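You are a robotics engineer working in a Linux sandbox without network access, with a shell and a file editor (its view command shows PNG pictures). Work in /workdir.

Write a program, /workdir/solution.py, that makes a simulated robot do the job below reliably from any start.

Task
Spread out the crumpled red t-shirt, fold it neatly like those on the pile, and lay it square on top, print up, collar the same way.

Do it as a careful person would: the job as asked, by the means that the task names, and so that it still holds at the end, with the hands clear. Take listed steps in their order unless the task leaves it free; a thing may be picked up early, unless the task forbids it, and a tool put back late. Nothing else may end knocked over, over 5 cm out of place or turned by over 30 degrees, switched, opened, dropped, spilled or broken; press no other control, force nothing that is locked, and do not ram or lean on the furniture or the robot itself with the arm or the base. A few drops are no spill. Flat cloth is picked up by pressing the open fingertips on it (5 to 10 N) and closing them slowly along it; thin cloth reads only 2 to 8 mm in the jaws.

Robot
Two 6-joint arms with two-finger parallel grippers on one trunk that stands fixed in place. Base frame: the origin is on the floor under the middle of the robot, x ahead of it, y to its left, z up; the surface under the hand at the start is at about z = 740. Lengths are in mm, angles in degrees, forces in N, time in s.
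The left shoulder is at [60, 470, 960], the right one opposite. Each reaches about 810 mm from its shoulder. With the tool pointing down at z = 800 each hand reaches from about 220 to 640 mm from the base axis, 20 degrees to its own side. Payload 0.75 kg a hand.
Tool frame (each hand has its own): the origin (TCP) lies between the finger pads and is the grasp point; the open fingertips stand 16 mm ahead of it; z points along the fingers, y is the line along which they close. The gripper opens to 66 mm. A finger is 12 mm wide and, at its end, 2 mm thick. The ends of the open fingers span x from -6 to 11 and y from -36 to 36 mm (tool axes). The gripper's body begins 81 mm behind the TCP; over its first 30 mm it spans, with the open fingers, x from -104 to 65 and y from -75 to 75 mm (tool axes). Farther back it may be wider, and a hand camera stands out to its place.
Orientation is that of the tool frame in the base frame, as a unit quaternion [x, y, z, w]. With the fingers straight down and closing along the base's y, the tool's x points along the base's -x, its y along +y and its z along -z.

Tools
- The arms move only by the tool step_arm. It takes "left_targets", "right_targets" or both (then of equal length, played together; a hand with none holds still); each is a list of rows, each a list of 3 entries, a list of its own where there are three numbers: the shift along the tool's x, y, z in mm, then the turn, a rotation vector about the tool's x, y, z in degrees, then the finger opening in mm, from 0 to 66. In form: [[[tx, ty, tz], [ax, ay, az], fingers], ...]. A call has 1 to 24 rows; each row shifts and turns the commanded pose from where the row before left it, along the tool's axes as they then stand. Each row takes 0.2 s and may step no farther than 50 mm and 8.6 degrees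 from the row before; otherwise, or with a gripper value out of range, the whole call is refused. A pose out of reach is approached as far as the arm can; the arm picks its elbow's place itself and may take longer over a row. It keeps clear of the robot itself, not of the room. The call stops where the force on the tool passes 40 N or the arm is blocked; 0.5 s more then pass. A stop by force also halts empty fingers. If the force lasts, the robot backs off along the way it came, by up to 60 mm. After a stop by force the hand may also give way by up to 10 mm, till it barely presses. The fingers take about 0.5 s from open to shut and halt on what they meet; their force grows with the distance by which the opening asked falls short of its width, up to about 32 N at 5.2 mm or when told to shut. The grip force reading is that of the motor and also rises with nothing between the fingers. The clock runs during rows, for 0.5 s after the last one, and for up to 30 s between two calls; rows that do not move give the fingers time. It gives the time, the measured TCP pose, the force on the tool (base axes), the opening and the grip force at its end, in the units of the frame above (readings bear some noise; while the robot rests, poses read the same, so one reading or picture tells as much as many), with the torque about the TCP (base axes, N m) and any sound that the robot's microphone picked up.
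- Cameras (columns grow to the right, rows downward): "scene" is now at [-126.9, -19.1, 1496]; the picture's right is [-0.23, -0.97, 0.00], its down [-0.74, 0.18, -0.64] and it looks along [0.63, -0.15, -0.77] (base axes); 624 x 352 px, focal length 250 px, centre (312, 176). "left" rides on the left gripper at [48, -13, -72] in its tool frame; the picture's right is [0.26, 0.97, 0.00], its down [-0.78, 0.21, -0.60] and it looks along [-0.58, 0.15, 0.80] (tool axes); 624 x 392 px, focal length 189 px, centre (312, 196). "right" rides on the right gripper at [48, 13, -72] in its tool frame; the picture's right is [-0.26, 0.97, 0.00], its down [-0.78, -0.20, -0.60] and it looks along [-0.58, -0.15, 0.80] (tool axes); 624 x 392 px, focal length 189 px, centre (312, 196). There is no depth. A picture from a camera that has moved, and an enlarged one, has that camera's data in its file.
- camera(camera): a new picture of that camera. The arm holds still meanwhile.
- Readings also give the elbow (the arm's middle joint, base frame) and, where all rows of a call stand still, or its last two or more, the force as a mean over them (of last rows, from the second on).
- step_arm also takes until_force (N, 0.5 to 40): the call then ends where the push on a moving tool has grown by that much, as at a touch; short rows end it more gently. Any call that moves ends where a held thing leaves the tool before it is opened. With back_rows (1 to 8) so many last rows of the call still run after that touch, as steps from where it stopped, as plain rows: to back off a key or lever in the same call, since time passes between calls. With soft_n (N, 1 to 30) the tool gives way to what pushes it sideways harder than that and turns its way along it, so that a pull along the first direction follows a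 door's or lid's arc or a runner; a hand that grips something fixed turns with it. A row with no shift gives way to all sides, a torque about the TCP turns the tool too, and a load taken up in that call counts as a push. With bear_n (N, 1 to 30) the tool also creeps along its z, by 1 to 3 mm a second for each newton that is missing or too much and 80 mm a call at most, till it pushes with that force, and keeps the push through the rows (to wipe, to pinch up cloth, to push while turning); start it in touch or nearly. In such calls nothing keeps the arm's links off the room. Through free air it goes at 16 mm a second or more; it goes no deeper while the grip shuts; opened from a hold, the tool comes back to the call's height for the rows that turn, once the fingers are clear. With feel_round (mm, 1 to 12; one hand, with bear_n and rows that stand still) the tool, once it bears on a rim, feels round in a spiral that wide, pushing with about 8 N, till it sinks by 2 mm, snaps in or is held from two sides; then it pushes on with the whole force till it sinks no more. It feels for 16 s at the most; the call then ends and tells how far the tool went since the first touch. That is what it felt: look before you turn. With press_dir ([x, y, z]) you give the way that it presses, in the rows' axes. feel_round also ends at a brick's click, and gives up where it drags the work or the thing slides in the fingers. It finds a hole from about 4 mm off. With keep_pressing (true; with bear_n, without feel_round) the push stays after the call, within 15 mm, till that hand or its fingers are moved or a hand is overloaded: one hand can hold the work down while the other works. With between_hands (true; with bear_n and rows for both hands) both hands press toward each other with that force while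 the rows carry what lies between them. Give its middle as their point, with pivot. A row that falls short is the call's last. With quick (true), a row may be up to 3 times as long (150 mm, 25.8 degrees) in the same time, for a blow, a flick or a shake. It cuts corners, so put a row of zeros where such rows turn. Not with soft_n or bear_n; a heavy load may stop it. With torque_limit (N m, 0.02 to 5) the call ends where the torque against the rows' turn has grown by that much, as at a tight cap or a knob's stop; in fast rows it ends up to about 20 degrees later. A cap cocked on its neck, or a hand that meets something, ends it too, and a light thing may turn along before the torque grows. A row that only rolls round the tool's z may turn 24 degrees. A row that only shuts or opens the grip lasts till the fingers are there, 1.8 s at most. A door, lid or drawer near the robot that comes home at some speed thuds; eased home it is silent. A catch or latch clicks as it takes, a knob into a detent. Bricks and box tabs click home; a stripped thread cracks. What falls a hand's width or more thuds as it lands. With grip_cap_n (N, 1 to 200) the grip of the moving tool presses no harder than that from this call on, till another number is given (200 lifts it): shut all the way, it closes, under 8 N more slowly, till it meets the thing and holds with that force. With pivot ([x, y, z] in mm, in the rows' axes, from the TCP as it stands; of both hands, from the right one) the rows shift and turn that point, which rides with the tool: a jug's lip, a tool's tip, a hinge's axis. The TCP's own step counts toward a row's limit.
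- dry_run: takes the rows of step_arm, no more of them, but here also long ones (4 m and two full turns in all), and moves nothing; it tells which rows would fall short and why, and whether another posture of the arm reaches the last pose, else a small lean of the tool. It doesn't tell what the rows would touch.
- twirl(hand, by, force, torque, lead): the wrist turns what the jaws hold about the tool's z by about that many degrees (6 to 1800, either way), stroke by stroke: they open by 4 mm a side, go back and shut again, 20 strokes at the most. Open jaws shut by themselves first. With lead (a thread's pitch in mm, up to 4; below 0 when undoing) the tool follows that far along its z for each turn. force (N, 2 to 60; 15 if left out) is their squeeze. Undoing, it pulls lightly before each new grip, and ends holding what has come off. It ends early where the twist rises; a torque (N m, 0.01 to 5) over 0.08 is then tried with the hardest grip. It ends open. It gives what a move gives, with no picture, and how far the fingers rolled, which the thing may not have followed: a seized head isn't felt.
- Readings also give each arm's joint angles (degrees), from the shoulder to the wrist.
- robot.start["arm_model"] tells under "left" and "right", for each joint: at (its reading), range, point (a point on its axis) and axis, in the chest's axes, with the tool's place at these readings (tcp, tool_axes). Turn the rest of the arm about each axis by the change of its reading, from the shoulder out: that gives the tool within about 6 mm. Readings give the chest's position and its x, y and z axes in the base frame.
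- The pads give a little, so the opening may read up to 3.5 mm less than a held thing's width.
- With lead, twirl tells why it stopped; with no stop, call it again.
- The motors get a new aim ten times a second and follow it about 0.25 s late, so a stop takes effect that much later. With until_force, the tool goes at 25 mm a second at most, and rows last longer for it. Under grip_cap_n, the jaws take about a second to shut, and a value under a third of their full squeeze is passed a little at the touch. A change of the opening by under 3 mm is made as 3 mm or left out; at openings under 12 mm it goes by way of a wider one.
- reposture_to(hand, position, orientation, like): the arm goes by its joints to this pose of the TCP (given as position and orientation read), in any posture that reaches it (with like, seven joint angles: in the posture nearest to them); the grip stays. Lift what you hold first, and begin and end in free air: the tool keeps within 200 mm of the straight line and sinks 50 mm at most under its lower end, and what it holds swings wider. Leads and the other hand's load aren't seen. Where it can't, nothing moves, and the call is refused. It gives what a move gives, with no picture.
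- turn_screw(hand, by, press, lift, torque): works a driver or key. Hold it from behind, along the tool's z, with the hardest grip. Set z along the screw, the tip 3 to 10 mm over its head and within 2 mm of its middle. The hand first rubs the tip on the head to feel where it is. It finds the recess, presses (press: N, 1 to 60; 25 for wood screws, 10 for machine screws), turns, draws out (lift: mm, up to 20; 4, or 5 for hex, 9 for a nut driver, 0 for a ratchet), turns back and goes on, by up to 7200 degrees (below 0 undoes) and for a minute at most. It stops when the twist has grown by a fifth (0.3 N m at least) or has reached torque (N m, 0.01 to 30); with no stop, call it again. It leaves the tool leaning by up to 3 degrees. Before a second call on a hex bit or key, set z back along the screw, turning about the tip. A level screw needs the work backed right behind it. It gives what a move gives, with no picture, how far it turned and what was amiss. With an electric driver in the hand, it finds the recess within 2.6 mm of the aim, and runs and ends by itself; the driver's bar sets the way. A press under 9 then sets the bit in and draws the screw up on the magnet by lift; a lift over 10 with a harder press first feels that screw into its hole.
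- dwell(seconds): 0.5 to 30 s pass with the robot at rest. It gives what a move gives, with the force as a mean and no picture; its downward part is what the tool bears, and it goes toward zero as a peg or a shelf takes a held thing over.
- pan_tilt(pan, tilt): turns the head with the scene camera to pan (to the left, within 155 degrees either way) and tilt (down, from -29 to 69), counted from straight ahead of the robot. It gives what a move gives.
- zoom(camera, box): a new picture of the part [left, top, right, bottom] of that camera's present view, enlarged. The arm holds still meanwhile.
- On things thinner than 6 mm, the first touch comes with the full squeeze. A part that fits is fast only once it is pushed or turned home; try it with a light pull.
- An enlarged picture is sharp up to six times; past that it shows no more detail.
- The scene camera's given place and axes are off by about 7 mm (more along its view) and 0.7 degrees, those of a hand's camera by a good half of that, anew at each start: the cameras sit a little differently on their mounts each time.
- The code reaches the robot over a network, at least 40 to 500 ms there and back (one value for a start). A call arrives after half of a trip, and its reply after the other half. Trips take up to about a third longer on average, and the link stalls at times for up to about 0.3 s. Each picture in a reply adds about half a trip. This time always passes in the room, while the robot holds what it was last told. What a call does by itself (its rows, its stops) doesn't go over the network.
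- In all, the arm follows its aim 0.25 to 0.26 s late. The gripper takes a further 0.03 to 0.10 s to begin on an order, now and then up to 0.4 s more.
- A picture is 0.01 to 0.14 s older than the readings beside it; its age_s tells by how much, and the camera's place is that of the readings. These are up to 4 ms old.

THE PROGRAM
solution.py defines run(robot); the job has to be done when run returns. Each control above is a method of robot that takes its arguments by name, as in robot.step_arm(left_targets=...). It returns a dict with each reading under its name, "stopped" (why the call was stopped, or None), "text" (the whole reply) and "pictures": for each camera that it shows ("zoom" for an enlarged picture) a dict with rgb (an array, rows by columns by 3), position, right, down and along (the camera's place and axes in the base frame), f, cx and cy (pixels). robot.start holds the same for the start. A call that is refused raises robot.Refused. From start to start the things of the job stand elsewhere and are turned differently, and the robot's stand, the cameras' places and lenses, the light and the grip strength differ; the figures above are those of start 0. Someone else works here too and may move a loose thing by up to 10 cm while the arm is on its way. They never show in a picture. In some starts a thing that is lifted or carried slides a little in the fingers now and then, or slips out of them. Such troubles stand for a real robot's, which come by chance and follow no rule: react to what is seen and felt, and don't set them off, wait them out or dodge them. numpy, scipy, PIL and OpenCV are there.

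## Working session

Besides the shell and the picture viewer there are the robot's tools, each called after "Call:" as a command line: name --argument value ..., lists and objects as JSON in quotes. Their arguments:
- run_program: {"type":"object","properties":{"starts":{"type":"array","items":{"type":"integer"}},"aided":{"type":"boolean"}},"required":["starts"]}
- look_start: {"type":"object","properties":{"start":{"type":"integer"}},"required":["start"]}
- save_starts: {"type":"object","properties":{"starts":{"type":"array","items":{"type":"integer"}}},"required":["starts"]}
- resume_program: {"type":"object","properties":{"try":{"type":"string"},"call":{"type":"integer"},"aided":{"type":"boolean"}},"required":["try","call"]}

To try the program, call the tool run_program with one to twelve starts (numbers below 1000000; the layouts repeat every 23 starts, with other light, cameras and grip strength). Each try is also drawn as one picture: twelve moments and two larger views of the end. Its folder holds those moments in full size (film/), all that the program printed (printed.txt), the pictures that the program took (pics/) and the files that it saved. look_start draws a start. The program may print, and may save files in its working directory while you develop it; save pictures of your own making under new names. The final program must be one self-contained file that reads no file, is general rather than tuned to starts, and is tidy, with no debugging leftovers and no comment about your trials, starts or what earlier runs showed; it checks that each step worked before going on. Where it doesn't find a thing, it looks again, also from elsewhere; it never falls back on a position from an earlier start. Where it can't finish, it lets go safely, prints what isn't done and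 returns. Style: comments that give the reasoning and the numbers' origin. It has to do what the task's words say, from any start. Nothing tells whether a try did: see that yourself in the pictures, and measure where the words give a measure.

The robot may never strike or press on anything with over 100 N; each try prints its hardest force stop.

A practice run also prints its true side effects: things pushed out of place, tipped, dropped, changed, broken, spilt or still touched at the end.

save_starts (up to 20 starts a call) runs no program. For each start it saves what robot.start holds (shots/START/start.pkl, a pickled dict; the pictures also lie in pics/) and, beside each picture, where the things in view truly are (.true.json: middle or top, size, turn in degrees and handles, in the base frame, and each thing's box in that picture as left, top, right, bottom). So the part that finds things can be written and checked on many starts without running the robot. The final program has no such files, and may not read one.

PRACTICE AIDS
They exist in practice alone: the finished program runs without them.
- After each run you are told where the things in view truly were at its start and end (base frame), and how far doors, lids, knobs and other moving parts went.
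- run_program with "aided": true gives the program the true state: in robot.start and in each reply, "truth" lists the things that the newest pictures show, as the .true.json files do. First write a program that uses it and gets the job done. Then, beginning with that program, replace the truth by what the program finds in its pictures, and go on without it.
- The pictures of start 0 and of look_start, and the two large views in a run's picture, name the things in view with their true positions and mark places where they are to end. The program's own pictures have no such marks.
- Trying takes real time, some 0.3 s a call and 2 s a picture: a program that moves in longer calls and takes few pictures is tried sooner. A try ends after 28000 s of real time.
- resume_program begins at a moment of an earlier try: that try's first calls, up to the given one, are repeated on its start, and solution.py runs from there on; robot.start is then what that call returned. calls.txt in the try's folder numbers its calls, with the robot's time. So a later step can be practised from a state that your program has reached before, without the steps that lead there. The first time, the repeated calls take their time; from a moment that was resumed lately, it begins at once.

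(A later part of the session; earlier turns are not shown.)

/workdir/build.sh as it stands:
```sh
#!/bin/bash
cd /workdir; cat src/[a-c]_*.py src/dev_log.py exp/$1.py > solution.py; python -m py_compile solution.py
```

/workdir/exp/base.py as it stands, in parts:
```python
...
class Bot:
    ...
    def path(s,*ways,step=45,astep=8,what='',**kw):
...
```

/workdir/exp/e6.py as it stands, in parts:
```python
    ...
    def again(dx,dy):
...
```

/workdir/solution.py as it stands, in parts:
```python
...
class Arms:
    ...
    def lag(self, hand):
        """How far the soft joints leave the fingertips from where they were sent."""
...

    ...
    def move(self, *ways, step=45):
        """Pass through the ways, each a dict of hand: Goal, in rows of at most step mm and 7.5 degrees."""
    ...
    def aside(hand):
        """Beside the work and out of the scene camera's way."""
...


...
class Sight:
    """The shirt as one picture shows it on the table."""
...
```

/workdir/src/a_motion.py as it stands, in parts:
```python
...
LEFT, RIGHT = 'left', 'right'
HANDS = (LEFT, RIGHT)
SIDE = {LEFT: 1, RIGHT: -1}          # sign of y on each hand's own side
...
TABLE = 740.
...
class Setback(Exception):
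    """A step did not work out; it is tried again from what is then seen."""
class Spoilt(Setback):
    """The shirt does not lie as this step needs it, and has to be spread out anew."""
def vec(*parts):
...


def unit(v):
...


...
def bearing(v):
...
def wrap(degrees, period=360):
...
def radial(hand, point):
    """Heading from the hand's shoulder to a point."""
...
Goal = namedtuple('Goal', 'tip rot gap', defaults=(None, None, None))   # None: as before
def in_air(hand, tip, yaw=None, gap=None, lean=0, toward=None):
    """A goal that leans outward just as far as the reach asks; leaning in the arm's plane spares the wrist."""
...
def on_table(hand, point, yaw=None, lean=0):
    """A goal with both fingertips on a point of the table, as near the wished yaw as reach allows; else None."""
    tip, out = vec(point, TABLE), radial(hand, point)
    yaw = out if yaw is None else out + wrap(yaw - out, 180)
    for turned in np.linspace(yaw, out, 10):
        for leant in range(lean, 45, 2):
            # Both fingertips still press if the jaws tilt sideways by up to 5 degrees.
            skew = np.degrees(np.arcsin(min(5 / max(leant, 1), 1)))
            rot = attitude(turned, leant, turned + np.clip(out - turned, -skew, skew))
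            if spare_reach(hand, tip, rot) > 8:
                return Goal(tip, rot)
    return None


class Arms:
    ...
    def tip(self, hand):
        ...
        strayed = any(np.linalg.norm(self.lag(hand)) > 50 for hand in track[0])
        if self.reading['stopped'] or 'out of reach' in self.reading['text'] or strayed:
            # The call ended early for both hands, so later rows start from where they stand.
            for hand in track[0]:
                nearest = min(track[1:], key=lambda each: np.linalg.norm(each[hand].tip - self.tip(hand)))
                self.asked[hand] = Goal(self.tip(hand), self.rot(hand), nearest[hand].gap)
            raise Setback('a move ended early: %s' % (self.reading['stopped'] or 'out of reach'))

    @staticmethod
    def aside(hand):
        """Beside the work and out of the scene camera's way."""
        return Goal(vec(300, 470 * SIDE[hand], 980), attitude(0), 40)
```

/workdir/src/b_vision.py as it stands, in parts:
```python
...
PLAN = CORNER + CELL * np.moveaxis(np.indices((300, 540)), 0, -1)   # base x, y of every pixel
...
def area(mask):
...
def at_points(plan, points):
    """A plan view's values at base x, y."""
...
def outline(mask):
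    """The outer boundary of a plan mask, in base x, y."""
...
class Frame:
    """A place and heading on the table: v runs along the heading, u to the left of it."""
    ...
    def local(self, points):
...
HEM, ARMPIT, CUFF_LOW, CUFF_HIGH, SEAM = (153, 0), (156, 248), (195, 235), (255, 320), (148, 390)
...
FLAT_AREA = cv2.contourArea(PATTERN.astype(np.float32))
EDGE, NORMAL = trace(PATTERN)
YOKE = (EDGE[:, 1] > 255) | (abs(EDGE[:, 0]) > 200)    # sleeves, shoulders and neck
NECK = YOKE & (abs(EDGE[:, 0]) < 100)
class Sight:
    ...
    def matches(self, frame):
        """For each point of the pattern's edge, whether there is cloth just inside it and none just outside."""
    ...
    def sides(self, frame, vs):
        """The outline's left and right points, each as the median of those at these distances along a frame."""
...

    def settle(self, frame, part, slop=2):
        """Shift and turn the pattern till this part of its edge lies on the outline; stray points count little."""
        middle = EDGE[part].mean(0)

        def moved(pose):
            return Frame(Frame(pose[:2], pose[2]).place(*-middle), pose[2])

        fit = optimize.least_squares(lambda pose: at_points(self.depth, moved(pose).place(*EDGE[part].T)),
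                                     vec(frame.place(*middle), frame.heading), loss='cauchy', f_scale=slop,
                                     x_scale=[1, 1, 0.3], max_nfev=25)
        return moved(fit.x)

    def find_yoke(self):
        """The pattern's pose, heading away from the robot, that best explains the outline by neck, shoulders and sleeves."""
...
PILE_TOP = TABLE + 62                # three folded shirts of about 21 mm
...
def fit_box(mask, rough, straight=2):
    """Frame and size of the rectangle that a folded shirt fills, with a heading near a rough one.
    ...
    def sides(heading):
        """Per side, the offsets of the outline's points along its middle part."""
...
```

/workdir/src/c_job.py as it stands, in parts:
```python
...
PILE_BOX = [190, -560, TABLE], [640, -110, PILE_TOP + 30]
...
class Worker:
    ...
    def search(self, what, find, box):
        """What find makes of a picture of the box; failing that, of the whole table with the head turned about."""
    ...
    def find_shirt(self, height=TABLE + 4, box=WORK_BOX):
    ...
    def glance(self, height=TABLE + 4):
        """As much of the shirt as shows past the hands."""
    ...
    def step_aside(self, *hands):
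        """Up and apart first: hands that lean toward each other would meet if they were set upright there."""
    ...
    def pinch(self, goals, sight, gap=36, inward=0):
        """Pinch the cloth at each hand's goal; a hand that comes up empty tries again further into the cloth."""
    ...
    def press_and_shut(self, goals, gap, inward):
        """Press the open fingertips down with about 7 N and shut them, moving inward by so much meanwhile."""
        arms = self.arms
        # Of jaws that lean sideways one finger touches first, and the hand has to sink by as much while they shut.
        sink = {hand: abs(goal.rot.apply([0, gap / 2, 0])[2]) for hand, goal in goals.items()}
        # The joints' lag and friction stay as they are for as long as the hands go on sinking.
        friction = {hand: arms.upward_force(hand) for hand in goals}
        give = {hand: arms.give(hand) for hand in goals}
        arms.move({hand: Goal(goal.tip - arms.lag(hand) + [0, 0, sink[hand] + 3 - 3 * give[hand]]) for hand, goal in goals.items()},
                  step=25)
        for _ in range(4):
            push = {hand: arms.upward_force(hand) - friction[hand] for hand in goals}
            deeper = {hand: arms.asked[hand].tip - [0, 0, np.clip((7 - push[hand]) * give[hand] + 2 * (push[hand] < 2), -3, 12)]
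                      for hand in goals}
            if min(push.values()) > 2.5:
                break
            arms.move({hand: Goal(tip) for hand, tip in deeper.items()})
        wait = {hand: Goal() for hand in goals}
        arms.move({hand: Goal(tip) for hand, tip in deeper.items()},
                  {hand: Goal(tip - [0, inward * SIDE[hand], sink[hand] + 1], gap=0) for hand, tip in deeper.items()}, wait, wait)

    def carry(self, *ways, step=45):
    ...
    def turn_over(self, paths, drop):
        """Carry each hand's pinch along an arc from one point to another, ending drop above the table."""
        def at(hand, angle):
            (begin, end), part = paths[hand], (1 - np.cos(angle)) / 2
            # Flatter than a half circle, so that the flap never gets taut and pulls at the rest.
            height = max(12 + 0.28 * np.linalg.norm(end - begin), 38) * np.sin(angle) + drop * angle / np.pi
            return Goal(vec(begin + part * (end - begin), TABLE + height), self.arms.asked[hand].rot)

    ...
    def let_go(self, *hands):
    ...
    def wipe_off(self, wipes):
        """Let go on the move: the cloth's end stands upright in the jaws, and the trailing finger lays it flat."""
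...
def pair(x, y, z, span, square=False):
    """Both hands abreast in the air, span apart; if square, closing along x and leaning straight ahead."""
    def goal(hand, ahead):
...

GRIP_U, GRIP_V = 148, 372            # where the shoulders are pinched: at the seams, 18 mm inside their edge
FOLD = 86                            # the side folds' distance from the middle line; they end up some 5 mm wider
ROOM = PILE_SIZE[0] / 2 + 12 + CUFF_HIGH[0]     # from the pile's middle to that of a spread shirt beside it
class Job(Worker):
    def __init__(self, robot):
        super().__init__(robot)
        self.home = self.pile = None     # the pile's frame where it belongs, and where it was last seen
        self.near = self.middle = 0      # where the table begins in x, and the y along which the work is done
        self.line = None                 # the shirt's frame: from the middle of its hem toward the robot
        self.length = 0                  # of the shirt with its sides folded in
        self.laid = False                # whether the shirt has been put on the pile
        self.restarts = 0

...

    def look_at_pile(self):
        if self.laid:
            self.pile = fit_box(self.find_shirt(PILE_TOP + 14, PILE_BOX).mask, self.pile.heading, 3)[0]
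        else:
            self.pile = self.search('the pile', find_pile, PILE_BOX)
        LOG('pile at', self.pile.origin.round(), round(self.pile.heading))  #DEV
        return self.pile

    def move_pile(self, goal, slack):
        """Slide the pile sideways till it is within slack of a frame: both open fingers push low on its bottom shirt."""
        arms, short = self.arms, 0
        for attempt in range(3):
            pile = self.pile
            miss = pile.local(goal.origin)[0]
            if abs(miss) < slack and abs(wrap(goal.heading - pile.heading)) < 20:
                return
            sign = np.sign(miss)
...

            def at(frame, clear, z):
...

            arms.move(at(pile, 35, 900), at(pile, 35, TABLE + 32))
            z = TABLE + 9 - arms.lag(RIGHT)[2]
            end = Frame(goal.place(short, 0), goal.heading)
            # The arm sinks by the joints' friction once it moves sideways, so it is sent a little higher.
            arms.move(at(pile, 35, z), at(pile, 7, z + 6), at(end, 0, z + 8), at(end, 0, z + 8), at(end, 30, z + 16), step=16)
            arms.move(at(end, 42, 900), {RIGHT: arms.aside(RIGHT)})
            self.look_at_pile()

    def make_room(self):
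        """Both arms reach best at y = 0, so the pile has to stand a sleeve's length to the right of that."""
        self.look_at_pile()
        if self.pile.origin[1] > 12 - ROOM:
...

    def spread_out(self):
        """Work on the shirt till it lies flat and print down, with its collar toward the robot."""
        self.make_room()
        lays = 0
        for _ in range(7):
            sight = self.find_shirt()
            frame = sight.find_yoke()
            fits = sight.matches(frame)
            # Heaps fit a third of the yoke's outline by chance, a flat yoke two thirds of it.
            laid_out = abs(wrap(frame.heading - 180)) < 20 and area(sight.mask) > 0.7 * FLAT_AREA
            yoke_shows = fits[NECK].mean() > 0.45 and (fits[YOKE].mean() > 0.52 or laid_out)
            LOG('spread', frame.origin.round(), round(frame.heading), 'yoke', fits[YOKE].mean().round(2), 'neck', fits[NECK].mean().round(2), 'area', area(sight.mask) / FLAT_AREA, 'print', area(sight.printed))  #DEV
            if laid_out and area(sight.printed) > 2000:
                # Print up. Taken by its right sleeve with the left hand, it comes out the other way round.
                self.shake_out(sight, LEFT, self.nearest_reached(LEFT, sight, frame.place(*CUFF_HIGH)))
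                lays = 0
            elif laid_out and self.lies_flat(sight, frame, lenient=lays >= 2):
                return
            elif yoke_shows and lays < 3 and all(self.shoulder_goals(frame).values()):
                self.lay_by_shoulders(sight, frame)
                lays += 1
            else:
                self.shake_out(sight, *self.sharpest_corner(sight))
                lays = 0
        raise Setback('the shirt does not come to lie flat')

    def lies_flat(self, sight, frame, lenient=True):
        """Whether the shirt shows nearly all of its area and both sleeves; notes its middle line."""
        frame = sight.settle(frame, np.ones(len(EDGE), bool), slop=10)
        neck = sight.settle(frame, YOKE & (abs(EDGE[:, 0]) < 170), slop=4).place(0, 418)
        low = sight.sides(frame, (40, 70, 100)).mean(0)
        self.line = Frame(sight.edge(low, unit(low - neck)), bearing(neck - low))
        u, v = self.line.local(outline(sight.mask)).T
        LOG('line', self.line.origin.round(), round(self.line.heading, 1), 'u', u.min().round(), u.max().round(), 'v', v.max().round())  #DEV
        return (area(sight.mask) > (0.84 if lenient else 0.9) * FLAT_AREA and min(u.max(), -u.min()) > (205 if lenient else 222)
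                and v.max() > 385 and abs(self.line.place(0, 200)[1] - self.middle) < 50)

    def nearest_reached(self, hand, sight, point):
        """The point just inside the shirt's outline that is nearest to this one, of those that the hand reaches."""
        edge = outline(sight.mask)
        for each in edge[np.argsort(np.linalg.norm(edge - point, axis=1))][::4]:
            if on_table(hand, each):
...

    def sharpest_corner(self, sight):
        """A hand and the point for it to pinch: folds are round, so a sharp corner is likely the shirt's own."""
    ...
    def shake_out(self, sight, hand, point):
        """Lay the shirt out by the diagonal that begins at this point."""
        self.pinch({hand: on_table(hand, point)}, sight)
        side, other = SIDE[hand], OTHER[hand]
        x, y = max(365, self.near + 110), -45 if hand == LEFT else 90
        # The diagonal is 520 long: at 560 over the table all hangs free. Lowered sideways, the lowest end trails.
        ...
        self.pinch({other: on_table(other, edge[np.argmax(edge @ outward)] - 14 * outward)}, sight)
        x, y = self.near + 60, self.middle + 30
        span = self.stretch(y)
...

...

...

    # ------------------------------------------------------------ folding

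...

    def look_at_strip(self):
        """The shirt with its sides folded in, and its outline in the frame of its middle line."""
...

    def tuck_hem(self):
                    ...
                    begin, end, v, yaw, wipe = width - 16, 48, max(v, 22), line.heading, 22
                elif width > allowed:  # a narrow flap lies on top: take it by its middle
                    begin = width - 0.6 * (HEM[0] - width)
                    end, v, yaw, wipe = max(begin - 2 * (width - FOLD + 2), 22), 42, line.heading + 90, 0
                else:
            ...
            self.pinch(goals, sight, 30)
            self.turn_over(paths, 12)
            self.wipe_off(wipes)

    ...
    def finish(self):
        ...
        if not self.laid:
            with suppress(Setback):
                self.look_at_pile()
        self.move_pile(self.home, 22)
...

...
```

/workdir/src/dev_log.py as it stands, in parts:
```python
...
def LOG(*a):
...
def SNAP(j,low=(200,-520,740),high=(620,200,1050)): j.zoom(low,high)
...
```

```bash
cd /workdir && cp src/c_job.py exp/c_job_036.py && python - <<'EOF'
import re
p='src/c_job.py'; s=open(p).read()
def between(a,b,new):
    global s
    i=s.index(a); j=s.index(b,i); s=s[:i]+new+s[j:]
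def rep(a,b):
    global s
    assert s.count(a)==1,(a,s.count(a)); s=s.replace(a,b)

rep("gap=0) for hand, tip in deeper.items()}, wait, wait)","gap=0) for hand, tip in deeper.items()}, wait)")
rep("""            # Flatter than a half circle, so that the flap never gets taut and pulls at the rest.
            height = max(12 + 0.28 * np.linalg.norm(end - begin), 38) * np.sin(angle) + drop * angle / np.pi""",
"""            # A little flatter than a half circle, so that the flap never gets taut and pulls at the rest.
            height = max(0.38 * np.linalg.norm(end - begin), 32) * np.sin(angle) + drop * angle / np.pi""")
rep("GRIP_U, GRIP_V = 148, 372            # where the shoulders are pinched: at the seams, 18 mm inside their edge",
    "GRIP_U, GRIP_V = 140, 374            # where the shoulders are pinched: by the seams, 18 mm inside their edge")
rep("""        self.line = None                 # the shirt's frame: from the middle of its hem toward the robot
""","""        self.hem_end = None              # NEAR or FAR: the end at which the last lay has left the hem
        self.line = None                 # the shirt's frame: from the middle of its hem toward the robot
""")
rep("FOLD = 86 ","NEAR, FAR = -1, 1\nFOLD = 86 ")

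between("    def spread_out(self):","    def nearest_reached(",'''    def spread_out(self):
        """Work on the shirt till it lies flat and print down, with its collar toward the robot.

        Whatever trails when the shirt is laid down comes to lie flat, and gives the holds for the next lay.
        """
        self.make_room()
        touch_ups = 0
        for _ in range(12):
            sight = self.find_shirt()
            corners = self.hem_corners(sight)
            print_shows = area(sight.printed) > 1500
            LOG('spread', self.hem_end, 'area', round(area(sight.mask) / FLAT_AREA, 2), 'print', area(sight.printed), 'corners', corners)  #DEV
            if corners and self.hem_end == FAR and not print_shows:
                body, sleeves = self.flatness(sight, corners)
                if body and sleeves > (225, 225, 205)[min(touch_ups, 2)]:
                    return
                touch_ups += 1
                if body and touch_ups % 3:
                    self.free_sleeves(sight)
                else:
                    self.lay_by_hem(sight, corners)
            elif corners and self.hem_end == NEAR and print_shows:
                self.lay_by_hem(sight, corners)
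            elif corners and self.hem_end == NEAR:
                # Print down too early. Shaken out from this corner with the left hand, it comes the right way round.
                self.shake_out(sight, LEFT, self.nearest_reached(LEFT, sight, corners[RIGHT]))
            else:
                shoulders = self.shoulder_goals(sight)
                if shoulders:
                    self.lay_by_shoulders(sight, shoulders)
                else:
                    self.shake_out(sight, *self.sharpest_corner(sight))
        raise Setback('the shirt does not come to lie flat')

    def hem_corners(self, sight):
        """The left and right corners at the hem's end, if they are as far apart as the hem's and joined by a straight edge."""
        if self.hem_end is None or area(sight.mask) < 0.66 * FLAT_AREA:
            return None
        edge = outline(sight.mask)
        corners = {hand: edge[np.argmax(edge @ [self.hem_end, 0.8 * SIDE[hand]])] for hand in HANDS}
        bulge = abs(at_points(sight.depth, np.linspace(*corners.values(), 12))).max()
        LOG('hem corners', corners, np.linalg.norm(corners[LEFT] - corners[RIGHT]), bulge)  #DEV
        return corners if bulge < 30 and 230 < np.linalg.norm(corners[LEFT] - corners[RIGHT]) < 345 else None

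    def flatness(self, sight, corners):
        """Whether the body lies flat in its place, and how far both sleeves reach; notes the middle line."""
        frame = Frame((corners[LEFT] + corners[RIGHT]) / 2, bearing(corners[LEFT] - corners[RIGHT]) + 90)
        frame = sight.settle(frame, abs(EDGE[:, 0]) < 170, slop=6)
        neck = sight.settle(frame, NECK, slop=4).place(0, 418)
        low = sight.sides(frame, (40, 70, 100))
        self.line = Frame(sight.edge(low.mean(0), unit(low.mean(0) - neck)), bearing(neck - low.mean(0)))
        u, v = self.line.local(outline(sight.mask)).T
        LOG('line', self.line.origin.round(), round(self.line.heading, 1), 'u', u.min().round(), u.max().round(), 'v', v.max().round(), 'wide', np.linalg.norm(low[0] - low[1]).round(), 'neck', sight.matches(self.line)[NECK].mean().round(2))  #DEV
        in_place = abs(self.line.place(0, 200)[1] - self.middle) < 45 and abs(wrap(self.line.heading - 180)) < 14
        return (in_place and area(sight.mask) > 0.84 * FLAT_AREA and v.max() > 405 and np.linalg.norm(low[0] - low[1]) > 280,
                min(u.max(), -u.min()))

''')

rep("""        self.pinch({hand: on_table(hand, point)}, sight)
        side, other""","""        self.pinch({hand: on_table(hand, point)}, sight)
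        self.hem_end = None
        side, other""")
rep("x, y = self.near + 60, self.middle + 30","x, y = max(self.near + 45, 305), self.middle + 30")

between("    @staticmethod\n    def shoulder_goals(","    # ------------------------------------------------------------ folding",'''    @staticmethod
    def shoulder_goals(sight):
        """Each hand's goal at a shoulder, if the neck shows in the outline; else None."""
        frame = sight.find_yoke()
        fits = sight.matches(frame)
        LOG('yoke', frame.origin.round(), round(frame.heading), fits[YOKE].mean().round(2), 'neck', fits[NECK].mean().round(2))  #DEV
        # A heap fits a quarter of the yoke's outline by chance, and covers little more than a third of the flat area.
        if fits[NECK].mean() < 0.55 or fits[YOKE].mean() < 0.4 or area(sight.mask) < 0.43 * FLAT_AREA:
            return None
        goals = {hand: on_table(hand, sight.within(frame.place(SIDE[hand] * GRIP_U, GRIP_V), 15), frame.heading + 90)
                 for hand in HANDS}
        return goals if all(goals.values()) else None

    def drape(self, at, drop, end):
        """Let so much cloth hang from the hands, and lay it away from the robot till they are at x = end."""
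        self.carry(at(450, drop + 60))
        SNAP(self, (400, -300, 740), (500, 380, 1250))  #DEV
        # Turning back without a pause swings the low end out behind, so that it does not roll under as it lands.
        self.carry(*(at(end - back, up) for back, up in ((drop + 8, drop + 32), (drop - 42, drop - 33), (60, 50), (20, 22), (0, 14))))

    def lay_by_shoulders(self, sight, goals):
        """Hang the shirt from its shoulders and lay it print up, so that the hem trails flat."""
        self.pinch(goals, sight, 40)
        self.hem_end = None
        self.carry({hand: in_air(hand, goal.tip + [0, 0, 120], self.arms.yaw(hand)) for hand, goal in goals.items()})
        self.drape(lambda x, up: pair(x, self.middle, TABLE + up, 2 * GRIP_U + 8, square=True),
                   GRIP_V - 8, max(self.near + 15, 275) + GRIP_V)
        self.hem_end = NEAR
        self.let_go(*HANDS)

    def lay_by_hem(self, sight, corners):
        """Hang the shirt from the hem's corners and lay it print down, so that neck and shoulders trail flat."""
        hem = Frame((corners[LEFT] + corners[RIGHT]) / 2, bearing(corners[LEFT] - corners[RIGHT]) - 90)
        for inset in range(14, 60, 4):       # no farther from the hem than reach demands
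            goals = {hand: on_table(hand, corners[hand] - [13 * SIDE[hand], inset * self.hem_end] @ hem.axes, hem.heading - 25 * SIDE[hand])
                     for hand in HANDS}
            if all(goals.values()):
                break
        self.pinch(goals, sight, 30)
        self.carry({hand: Goal(goal.tip + [-40 * self.hem_end, 0, 110]) for hand, goal in goals.items()})
        self.hem_end = None

        def at(x, up):
            return {hand: in_air(hand, [x, self.middle + SIDE[hand] * 132, TABLE + up], -25 * SIDE[hand]) for hand in HANDS}

        # The collar has to land on the table, and far enough out for the hands to get at the shoulders.
        self.drape(at, 432 - inset, max(self.near + 424, 674) - inset)
        self.hem_end = FAR
        self.wipe_off({hand: vec(0, 16 * SIDE[hand]) for hand in HANDS})

    def free_sleeves(self, sight):
        """Sleeves that trail roll under: lift the shoulders till they hang free, and lay them down again."""
        line = self.line

        def at(v, up):
            return {hand: in_air(hand, vec(line.place(-SIDE[hand] * (GRIP_U + 3), v), TABLE + up), line.heading + 90 * SIDE[hand], toward=0)
                    for hand in HANDS}

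        self.pinch({hand: on_table(hand, line.place(-SIDE[hand] * GRIP_U, GRIP_V), line.heading + 90) for hand in HANDS}, sight, 36)
        self.carry(*(at(GRIP_V - back, up) for back, up in ((30, 60), (190, 200), (74, 72), (30, 28), (12, 16))))
        self.wipe_off({hand: 20 * line.axes[1] for hand in HANDS})

''')

between("""        sight = self.find_shirt()
        if not self.lies_flat(sight, self.line):""","    def look_at_strip(",'''        sight = self.find_shirt()
        corners = self.hem_corners(sight)
        if not corners or self.flatness(sight, corners) < (True, 200):
            raise Spoilt('the shirt does not lie flat')
        line = self.line
        edge = line.local(outline(sight.mask))
        # The line heads for the robot, so the left hand's side is that of negative u.
        tips = {hand: edge[np.argmax(edge @ [-SIDE[hand], 0.15])] + [20 * SIDE[hand], -3] for hand in HANDS}
        self.pinch({hand: on_table(hand, line.place(*tips[hand]), line.heading) for hand in HANDS}, sight, 40)
        for hand, lowest in zip(HANDS, (17, 23)):      # any lower, the fingers drag the layers beneath along
            (u, v), sign = tips[hand], -SIDE[hand]
            outward = sign * line.axes[0]
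            # The tip's mirror image, less the 25 mm that the jaws gather; 22 toward the collar keeps the side straight.
            self.turn_over({hand: (line.place(u, v), line.place(sign * (2 * FOLD + 25) - u, v + 22))}, lowest + 20)
            left, right = line.local(self.glance(TABLE + 8).sides(line, range(330, 385, 10)))[::-1, 0]
            # The first fold pulls the whole shirt 4 mm its way; the second has to give the right width.
            excess = 4 - left - FOLD if hand == LEFT else right - left - 2 * FOLD
            more = np.clip(2 * excess, -10, 60)
            LOG('fold at', left, right, 'more', more)  #DEV
            place = self.arms.asked[hand].tip[:2] - more * outward + 4 * line.axes[1]
            self.carry({hand: Goal(vec(place + 0.25 * more * outward, TABLE + lowest + 14))}, {hand: Goal(vec(place, TABLE + lowest))}, step=25)
            self.wipe_off({hand: -38 * outward})

''')
rep("""                elif width > allowed:  # a narrow flap lies on top: take it by its middle
                    begin = width - 0.6 * (HEM[0] - width)
                    end, v, yaw, wipe = max(begin - 2 * (width - FOLD + 2), 22), 42, line.heading + 90, 0""",
"""                elif width > allowed:  # a narrow flap lies on top: take it by its middle; the edge follows after 22 mm
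                    begin = width - 0.6 * (HEM[0] - width)
                    end, v, yaw, wipe = max(begin - (width - FOLD - 4) - 22, 22), 42, line.heading + 90, 0""")
rep("            self.turn_over(paths, 12)","            self.turn_over(paths, 14)")
rep("""        if self.laid:
            self.pile = fit_box(self.find_shirt(PILE_TOP + 14, PILE_BOX).mask, self.pile.heading, 3)[0]
        else:
            self.pile = self.search('the pile', find_pile, PILE_BOX)
""","""        if self.laid:
            self.pile = fit_box(self.find_shirt(PILE_TOP + 14, PILE_BOX).mask, self.pile.heading, 3)[0]
        else:
            self.pile = self.search('the pile', find_pile, PILE_BOX)
""")
open(p,'w').write(s)

p='src/b_vision.py'; s=open(p).read()
rep('''    def settle(self, frame''','''    def within(self, point, depth):
        """The nearest point that lies so deep inside the outline."""
        deep = PLAN[self.depth >= min(depth, self.depth.max())]
        return deep[np.argmin(np.linalg.norm(deep - point, axis=1))]

    def settle(self, frame''')
open(p,'w').write(s)
p='src/a_motion.py'; s=open(p).read()
rep("""    tip, out = vec(point, TABLE), radial(hand, point)
""","""    tip, out = vec(point, TABLE), radial(hand, point)
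    if tip[0] < 245:         # the gripper would meet the robot's own plate, which ends at x = 185
        return None
""")
open(p,'w').write(s)
EOF
cat tools/dry2.py | head -60
```

```text
import sys; sys.argv=['x','0']; sys.path.insert(0,'/workdir/tools')
exec(open('/workdir/tools/fake.py').read().replace("solution.run(Fake(int(sys.argv[1])))",""))
from lib import load; import glob
S=solution
def P(a): return load(glob.glob('/workdir/runs/'+a.replace(':','*/pics/')+'*.png')[0])
SEQ=dict(prepare=['014_start0:004','014_start0:007','014_start0:009','014_start0:013'],
 spread_out=['014_start0:013','014_start0:023','014_start0:034','014_start0:040','014_start0:043','031:059'],
 fold_sleeves=['031:059','031:067','031:074'],tuck_hem=['031:079','031:090'],fold_in_half=['031:090','031:098'],
 lay_on_pile=['031:113'],finish=['031:135'])
class F(Fake):
    last=None
    def zoom(s,**k):
        fr=sys._getframe(); names=[]
        while fr: names.append(fr.f_code.co_name); fr=fr.f_back
        if 'SNAP' in names: return Fake.zoom(s)
        st=next(n for n in names if n in SEQ); L=SEQ[st]
        if 'pinch' in names: a=s.last
        elif ('look_at_pile' in names and st!='finish') or names[2]=='lay_on_pile': a='031:112' if 'move_pile' in names or names[2]=='lay_on_pile' else '014_start0:012'
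        else: a=s.last=L.pop(0) if len(L)>1 else L[0]
        return {'pictures':{'zoom':P(a)}}
    def step_arm(s,**k):
        r=Fake.step_arm(s,**k)
        for h in S.HANDS: r[h+'_contact_force']=[0,0,8 if r[h+'_position'][2]<765 else 0]
        return r
S.run(F(0)); print(open('log.txt').read())
```

```bash
cd /workdir && python - <<'EOF'
p='src/c_job.py'; s=open(p).read()
def rep(a,b):
    global s
    assert s.count(a)==1,(a,s.count(a)); s=s.replace(a,b)
rep("""    def look_at_pile(self):
        if self.laid:""","""    def look_at_pile(self, pushed=False):
        before = self.pile
        if self.laid:""")
rep("""PILE_BOX)
        LOG('pile at', self.pile.origin.round(), round(self.pile.heading))  #DEV
        return self.pile
""","""PILE_BOX)
        if before and not pushed and np.linalg.norm(self.pile.origin - before.origin) > 40:
            # Someone else has moved it, so its place has moved too.
            self.home = Frame(self.home.origin + self.pile.origin - before.origin, self.home.heading)
        LOG('pile at', self.pile.origin.round(), round(self.pile.heading))  #DEV
        return self.pile
""")
rep("""            arms.move(at(pile, 35, 900), at(pile, 35, TABLE + 32))
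            z = TABLE + 9 - arms.lag(RIGHT)[2]
            end = Frame(goal.place(short, 0), goal.heading)
            # The arm sinks by the joints' friction once it moves sideways, so it is sent a little higher.
            arms.move(at(pile, 35, z), at(pile, 7, z + 6), at(end, 0, z + 8), at(end, 0, z + 8), at(end, 30, z + 16), step=16)
            arms.move(at(end, 42, 900), {RIGHT: arms.aside(RIGHT)})
            self.look_at_pile()
""","""            arms.move(at(pile, 35, 900), at(pile, 35, TABLE + 32))
            z = TABLE + 9 - arms.lag(RIGHT)[2]
            end = Frame(goal.place(short, 0), goal.heading)
            try:
                # The arm sinks by the joints' friction once it moves sideways, so it is sent a little higher.
                arms.move(at(pile, 35, z), at(pile, 7, z + 6), at(end, 0, z + 8), at(end, 0, z + 8), at(end, 30, z + 16), step=16)
                arms.move(at(end, 42, 900), {RIGHT: arms.aside(RIGHT)})
            except Setback:
                self.step_aside(RIGHT)
            self.look_at_pile(pushed=True)
""")
rep("""            with suppress(Setback):
                self.look_at_pile()""","""            with suppress(Setback):
                self.look_at_pile()""")
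open(p,'w').write(s)
EOF
./build.sh full && python -m pyflakes solution.py 2>&1 | head; cat > /tmp/t.py <<'EOF'
import sys; sys.path.insert(0,'/workdir/tools'); from looks import *
S.LOG=lambda *a: print('   ',*a)
j=S.Job.__new__(S.Job); j.middle=0
for a,e in (('035_start7:111',1),('035_start7:128',1),('032_start7:078',1),('032_start7:136',1),('032_start7:170',1),('032_start7:201',1),('031:059',1)):
    g=S.Sight(pic(a)); j.hem_end=e; print(a); c=j.hem_corners(g)
    if c: print(j.flatness(g,c))
for a in ('032_start7:021','032_start7:043','032_start7:065','032_start7:100','032_start7:190','014_start0:040'):
    print(a); g=j.shoulder_goals(S.Sight(pic(a))); print(g and {h:x.tip for h,x in g.items()})
EOF
python /tmp/t.py
```

```text
python3.13: No module named pyflakes
035_start7:111
    hem corners {'left': array([692., 156.]), 'right': array([ 684., -160.])} 316.10124960208555 2.6173238675456165
    line [686.  -2.] 179.9 u -208.0 194.0 v 454.0 wide 326.0 neck 0.02
(np.True_, np.float64(194.22457305358265))
035_start7:128
    hem corners {'left': array([670., 154.]), 'right': array([ 662., -162.])} 316.10124960208555 5.269614763496307
    line [666.  -4.] 179.3 u -240.0 244.0 v 446.0 wide 327.0 neck 0.32
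(np.True_, np.float64(239.77531382744274))
032_start7:078
    hem corners {'left': array([628., 238.]), 'right': array([676., -74.])} 315.67071451118176 6.81818181818187
    line [656.  91.] -162.3 u -193.0 211.0 v 411.0 wide 314.0 neck 0.02
(np.False_, np.float64(192.6588893280739))
032_start7:136
    hem corners {'left': array([666., 210.]), 'right': array([ 696., -100.])} 311.44823004794875 9.319969870827421
    line [688.  62.] -172.6 u -179.0 238.0 v 426.0 wide 316.0 neck 0.35
(np.True_, np.float64(179.0735564858309))
032_start7:170
    hem corners {'left': array([664., 160.]), 'right': array([ 632., -162.])} 323.5861554516818 3.2178743417597606
    line [653.  14.] -173.1 u -234.0 188.0 v 355.0 wide 321.0 neck 0.0
(np.False_, np.float64(188.29354124140775))
032_start7:201
    hem corners {'left': array([656., 196.]), 'right': array([ 690., -100.])} 297.9463038871266 7.907553523039985
    line [671.  41.] 170.2 u -167.0 303.0 v 379.0 wide 320.0 neck 0.0
(np.False_, np.float64(167.0007534122949))
031:059
    hem corners {'left': array([632., 190.]), 'right': array([ 664., -112.])} 303.6906320583498 5.733961940796894
    line [644.  36.] -176.3 u -242.0 246.0 v 418.0 wide 314.0 neck 0.15
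(np.True_, np.float64(242.04242599591913))
032_start7:021
    yoke [255. 321.] -49 0.25 neck 0.72
None
032_start7:043
    yoke [171.  53.] -4 0.36 neck 0.72
None
032_start7:065
    yoke [223. 173.] -37 0.73 neck 0.92
{'left': array([606.,  58., 740.]), 'right': array([ 432., -162.,  740.])}
032_start7:100
    yoke [200. 154.] -36 0.44 neck 0.85
{'left': array([584.,  48., 740.]), 'right': array([ 416., -172.,  740.])}
032_start7:190
    yoke [194. 149.] -38 0.6 neck 0.62
{'left': array([574.,  28., 740.]), 'right': array([ 402., -190.,  740.])}
014_start0:040
    yoke [117. 149.] -34 0.71 neck 1.0
{'left': array([506.,  58., 740.]), 'right': array([ 350., -176.,  740.])}
```

Call:
run_program --starts '[20,10]' --aided true

```text
start 20: the program ran to its end; ended at 810 s after 478 calls; force stops 2, the hardest at 40 N; side effects: none; picture: runs/037_start20/film.png
truly, at the start (base frame, mm): small red t-shirt middle [487.0, 174.0, 753.0], its own corners (two of the hem, then the upper outer ends) [[558.0, 296.0, 757.0], [411.0, 184.0, 741.0], [666.0, 167.0, 744.0], [507.0, 129.0, 756.0]], the middle of its top edge [508.0, 141.0, 750.0], 34% lying open; folded green t-shirt middle [470.0, -281.0, 792.0], turned -90.0 degrees; folded cream t-shirt middle [478.0, -275.0, 771.0], turned -89.0 degrees; folded green t-shirt middle [470.0, -283.0, 750.0], turned -91.0 degrees
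truly, at the end (base frame, mm): small red t-shirt middle [461.0, 21.0, 768.0], its own corners (two of the hem, then the upper outer ends) [[521.0, 75.0, 742.0], [453.0, 2.0, 741.0], [485.0, -78.0, 741.0], [458.0, 124.0, 741.0]], the middle of its top edge [524.0, 42.0, 763.0], 20% lying open; folded green t-shirt middle [472.0, -291.0, 792.0], turned -84.0 degrees; folded cream t-shirt middle [479.0, -280.0, 771.0], turned -85.0 degrees; folded green t-shirt middle [474.0, -278.0, 750.0], turned -85.0 degrees
spread_out: a move ended early: stopped in row 3 (right hand): the force on the tool passed its limit at 40 N (the readings are from after the stop); the commanded pose is now the measured one
spread_out: a move ended early: stopped in row 3 (right hand): the force on the tool passed its limit at 40 N (the readings are from after the stop); the commanded pose is now the measured one
lay_on_pile: a move ended early: stopped in row 8 (left hand): the held thing left the tool; the commanded pose is now the measured one
lay_on_pile: the shirt is not folded in half
spread_out: a hand does not reach the place to pinch
spread_out: a hand does not reach the place to pinch
spread_out: a move ended early: stopped in row 6 (right hand): the held thing left the tool; the commanded pose is now the measured one
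spread_out: a hand does not reach the place to pinch
Not done: the shirt is not folded and on the pile.

start 10: the program ran to its end; ended at 385 s after 205 calls; force stops 0; side effects: none; picture: runs/037_start10/film.png
truly, at the start (base frame, mm): small red t-shirt middle [372.0, 67.0, 753.0], its own corners (two of the hem, then the upper outer ends) [[435.0, 193.0, 757.0], [296.0, 72.0, 741.0], [552.0, 72.0, 744.0], [395.0, 24.0, 756.0]], the middle of its top edge [396.0, 36.0, 750.0], 34% lying open; folded green t-shirt middle [370.0, -381.0, 792.0], turned -90.0 degrees; folded cream t-shirt middle [378.0, -375.0, 771.0], turned -89.0 degrees; folded green t-shirt middle [370.0, -383.0, 750.0], turned -91.0 degrees
truly, at the end (base frame, mm): small red t-shirt middle [491.0, -4.0, 746.0], its own corners (two of the hem, then the upper outer ends) [[618.0, 142.0, 746.0], [646.0, -152.0, 750.0], [382.0, -144.0, 742.0], [404.0, 208.0, 745.0]], the middle of its top edge [295.0, -4.0, 742.0], 81% lying open; folded green t-shirt middle [370.0, -381.0, 792.0], turned -90.0 degrees; folded cream t-shirt middle [378.0, -375.0, 771.0], turned -89.0 degrees; folded green t-shirt middle [370.0, -383.0, 750.0], turned -91.0 degrees; low laundry basket middle [640.0, 470.0, 777.0], turned -87.0 degrees
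spread_out: the cloth has slipped from the right hand
spread_out: a move ended early: out of reach
spread_out: a move ended early: out of reach
spread_out: a move ended early: out of reach
spread_out: a move ended early: out of reach
spread_out: a move ended early: out of reach
spread_out: a move ended early: out of reach
spread_out: a move ended early: out of reach
Not done: the shirt is not folded and on the pile.
```

```bash
cd /workdir; grep -v "truth\|^[0-9]* t=" runs/037_start10/log.txt | cut -c1-200 | head -60; python tools/looks.py 037_start10 4 '^spread' ':8'
```

```text
calibrated 4 [0.09 0.77 0.07] {'left': array([-14.,  -0.,   0.]), 'right': array([14., -2.,  0.])}
pile at [ 358. -379.] 0
pile [ 357.98833678 -379.05247398] 0.27303004264831543 near 216.0
pile at [ 358. -379.] 0
spread None area 0.35 print 0.0 corners None
yoke [254. 382.] -68 0.25 neck 0.72
span 432.22264589622876 sag 64.45518707954989 slack 25.631673434388325
span 451.44640097202 sag 50.115981976521425 slack 14.835938554023745
span 462.5733548875378 sag 47.6833543513676 slack 13.107555854218345
spread None area 0.58 print 0.0 corners None
yoke [159. 172.] -42 0.53 neck 0.9
hem corners {'left': array([306., 152.]), 'right': array([ 366., -156.])} 313.789738519283 13.720508922230135
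spread -1 area 0.8 print 4452.0 corners {'left': array([306., 152.]), 'right': array([ 366., -156.])}
SETBACK spread_out the cloth has slipped from the right hand
pile at [ 358. -379.] 0
spread -1 area 0.52 print 4028.0 corners None
yoke [263.   6.] -9 0.38 neck 0.5
span 400.3756820948485 sag -9.338283854076053 slack 0.0
spread None area 0.56 print 3128.0 corners None
yoke [152. 179.] -40 0.77 neck 0.98
hem corners {'left': array([296., 150.]), 'right': array([ 348., -150.])} 304.473315743761 18.61663644964046
spread -1 area 0.9 print 4168.0 corners {'left': array([296., 150.]), 'right': array([ 348., -150.])}
hem corners {'left': array([698., 140.]), 'right': array([ 686., -146.])} 286.2516375499012 4.090909090909122
spread 1 area 0.81 print 0.0 corners {'left': array([698., 140.]), 'right': array([ 686., -146.])}
line [694.  -0.] 179.0 u -196.0 179.0 v 402.0 wide 311.0 neck 0.0
    !! None ['left hand out of reach, approached as far as the arm can: row 1 (row 1: joint 2 at its end (1 is at the shoulder); short by 4.0 mm and 0.0 degrees)']
SETBACK spread_out a move ended early: out of reach
pile at [ 358. -379.] 0
hem corners {'left': array([700., 140.]), 'right': array([ 688., -136.])} 276.2607463973121 2.272727272727252
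spread 1 area 0.81 print 0.0 corners {'left': array([700., 140.]), 'right': array([ 688., -136.])}
line [695.   0.] 178.6 u -193.0 181.0 v 402.0 wide 313.0 neck 0.0
    !! None ['left hand out of reach, approached as far as the arm can: row 2 (row 2: joint 2 at its end (1 is at the shoulder); short by 5.0 mm and 0.0 degrees)']
SETBACK spread_out a move ended early: out of reach
pile at [ 358. -379.] 0
hem corners {'left': array([696., 148.]), 'right': array([ 680., -148.])} 296.4321170183825 9.545454545454504
spread 1 area 0.82 print 0.0 corners {'left': array([696., 148.]), 'right': array([ 680., -148.])}
line [696.  -2.] 175.6 u -181.0 194.0 v 401.0 wide 308.0 neck 0.0
    !! None ['left hand out of reach, approached as far as the arm can: row 1 (row 1: joint 2 at its end (1 is at the shoulder); short by 4.0 mm and 0.0 degrees)']
SETBACK spread_out a move ended early: out of reach
pile at [ 358. -379.] 0
hem corners {'left': array([698., 144.]), 'right': array([ 680., -150.])} 294.55050500720586 9.312692122025933
spread 1 area 0.82 print 0.0 corners {'left': array([698., 144.]), 'right': array([ 680., -150.])}
line [697.   1.] 179.9 u -198.0 176.0 v 405.0 wide 312.0 neck 0.0
    !! None ['left hand out of reach, approached as far as the arm can: row 2 (row 2: joint 2 at its end (1 is at the shoulder); short by 5.0 mm and 0.0 degrees)']
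SETBACK spread_out a move ended early: out of reach
pile at [ 358. -379.] 0
hem corners {'left': array([698., 146.]), 'right': array([ 682., -148.])} 294.4350522611056 7.63681290366432
spread 1 area 0.82 print 0.0 corners {'left': array([698., 146.]), 'right': array([ 682., -148.])}
line [697.  -1.] 178.5 u -194.0 181.0 v 404.0 wide 311.0 neck 0.0
hem corners {'left': array([672., 154.]), 'right': array([ 670., -148.])} 302.00662244394573 7.727272727272748
spread 1 area 0.85 print 0.0 corners {'left': array([672., 154.]), 'right': array([ 670., -148.])}
line [677.  -1.] 177.8 u -208.0 191.0 v 401.0 wide 319.0 neck 0.0
hem corners {'left': array([674., 154.]), 'right': array([ 672., -146.])} 300.00666659259423 6.636363636363626
spread 1 area 0.86 print 0.0 corners {'left': array([674., 154.]), 'right': array([ 672., -146.])}
line [679.   2.] 179.1 u -217.0 189.0 v 404.0 wide 320.0 neck 0.0
hem corners {'left': array([670., 150.]), 'right': array([ 678., -146.])} 296.10808837314795 10.090909090909122
spread 1 area 0.87 print 0.0 corners {'left': array([670., 150.]), 'right': array([ 678., -146.])}
line [683.  -0.] -178.5 u -227.0 196.0 v 402.0 wide 315.0 neck 0.0
hem corners {'left': array([670., 154.]), 'right': array([ 680., -142.])} 296.16887074775434 10.663708773526304
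spread 1 area 0.87 print 0.0 corners {'left': array([670., 154.]), 'right': array([ 680., -142.])}
```

View /workdir/view/a.png

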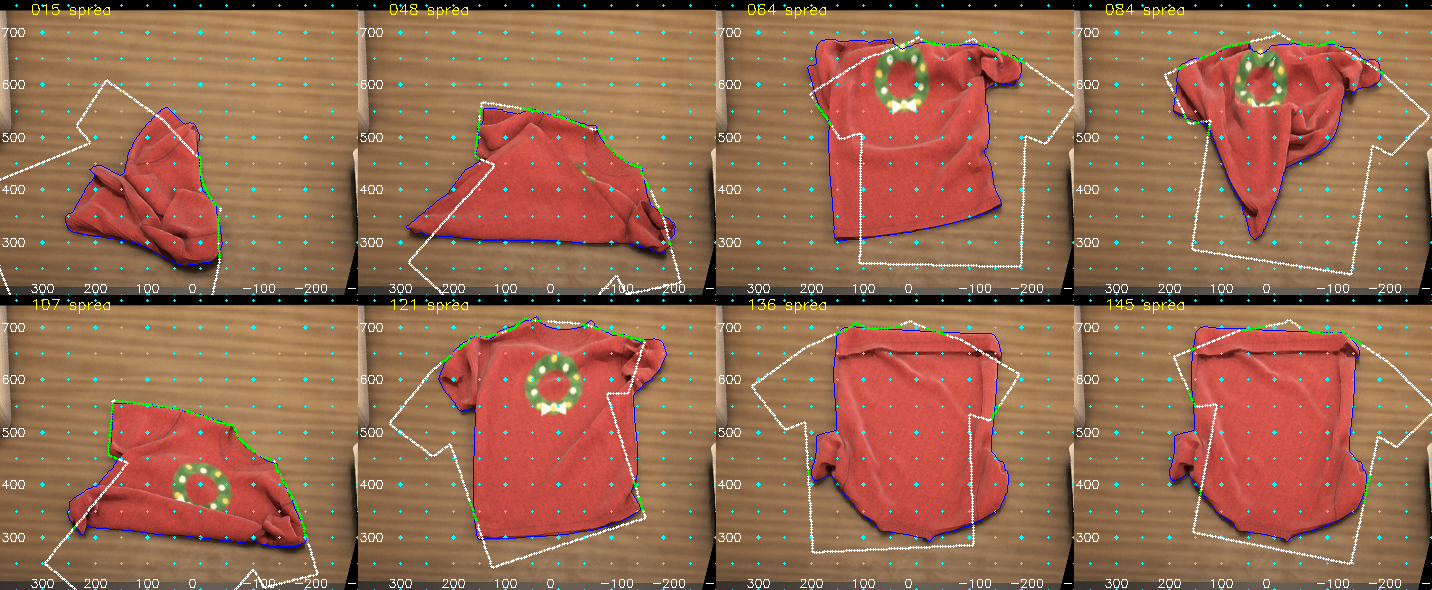

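```bash
cd /workdir; grep -v "truth\|^[0-9]* t=\|^hem corners\|^span\|widths" runs/037_start20/log.txt | cut -c1-150 | head -60; python tools/looks.py 037_start20 4 '^spread|^strip|^packet|^length' ':16'
```

```text
calibrated 4 [ 0.62 -0.01  0.51] {'left': array([4., 1., 0.]), 'right': array([-5., -0.,  0.])}
pile at [ 465. -287.] 2
pile [ 464.85891446 -287.36996049] 1.7453643083572388 near 278.0
pile at [ 465. -287.] 2
pile at [ 472. -356.] 4
spread None area 0.34 print 0.0 corners None
yoke [421. 487.] -70 0.28 neck 0.5
spread None area 0.55 print 956.0 corners None
yoke [170. 146.] -34 0.57 neck 0.8
spread -1 area 0.98 print 3632.0 corners {'left': array([296., 152.]), 'right': array([ 318., -156.])}
spread 1 area 0.9 print 0.0 corners {'left': array([700., 164.]), 'right': array([ 718., -138.])}
line [711.  12.] -173.4 u -242.0 177.0 v 418.0 wide 315.0 neck 0.0
    !! stopped in row 3 (right hand): the force on the tool passed its limit at 40 N (the readings are from after the stop); the commanded pose is now
SETBACK spread_out a move ended early: stopped in row 3 (right hand): the force on the tool passed its limit at 40 N (the readings are from after the 
    !! None ['stops so far: 1, the hardest at 40 N']
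    !! None ['stops so far: 1, the hardest at 40 N']
pile at [ 472. -356.] 4
spread 1 area 0.91 print 0.0 corners {'left': array([686., 170.]), 'right': array([ 718., -136.])}
line [707.  17.] -172.0 u -246.0 176.0 v 420.0 wide 319.0 neck 0.0
    !! None ['stops so far: 1, the hardest at 40 N']
    !! None ['stops so far: 1, the hardest at 40 N']
    !! stopped in row 3 (right hand): the force on the tool passed its limit at 40 N (the readings are from after the stop); the commanded pose is now
SETBACK spread_out a move ended early: stopped in row 3 (right hand): the force on the tool passed its limit at 40 N (the readings are from after the 
    !! None ['stops so far: 2, the hardest at 40 N']
    !! None ['stops so far: 2, the hardest at 40 N']
pile at [ 472. -356.] 4
spread 1 area 0.91 print 0.0 corners {'left': array([676., 176.]), 'right': array([ 714., -130.])}
line [703.  23.] -170.5 u -248.0 176.0 v 421.0 wide 319.0 neck 0.0
    !! None ['stops so far: 2, the hardest at 40 N']
    !! None ['stops so far: 2, the hardest at 40 N']
    !! None ['stops so far: 2, the hardest at 40 N']
    !! None ['stops so far: 2, the hardest at 40 N']
    !! None ['stops so far: 2, the hardest at 40 N']
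    !! None ['stops so far: 2, the hardest at 40 N']
    !! None ['stops so far: 2, the hardest at 40 N']
    !! None ['stops so far: 2, the hardest at 40 N']
    !! None ['stops so far: 2, the hardest at 40 N']
    !! None ['stops so far: 2, the hardest at 40 N']
    !! None ['stops so far: 2, the hardest at 40 N']
    !! None ['stops so far: 2, the hardest at 40 N']
    !! None ['stops so far: 2, the hardest at 40 N']
    !! None ['stops so far: 2, the hardest at 40 N']
spread 1 area 0.9 print 0.0 corners {'left': array([658., 182.]), 'right': array([ 694., -120.])}
line [681.  31.] -170.5 u -218.0 225.0 v 402.0 wide 320.0 neck 0.0
    !! None ['stops so far: 2, the hardest at 40 N']
    !! None ['stops so far: 2, the hardest at 40 N']
    !! None ['stops so far: 2, the hardest at 40 N']
    !! None ['stops so far: 2, the hardest at 40 N']
    !! None ['stops so far: 2, the hardest at 40 N']
    !! None ['stops so far: 2, the hardest at 40 N']
    !! None ['stops so far: 2, the hardest at 40 N']
    !! None ['stops so far: 2, the hardest at 40 N']
    !! None ['stops so far: 2, the hardest at 40 N']
spread 1 area 0.94 print 0.0 corners {'left': array([690., 144.]), 'right': array([ 702., -156.])}
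line [693. -11.] -179.0 u -196.0 220.0 v 420.0 wide 321.0 neck 0.0
    !! None ['stops so far: 2, the hardest at 40 N']
    !! None ['stops so far: 2, the hardest at 40 N']
    !! None ['stops so far: 2, the hardest at 40 N']
    !! None ['stops so far: 2, the hardest at 40 N']
    !! None ['stops so far: 2, the hardest at 40 N']
```

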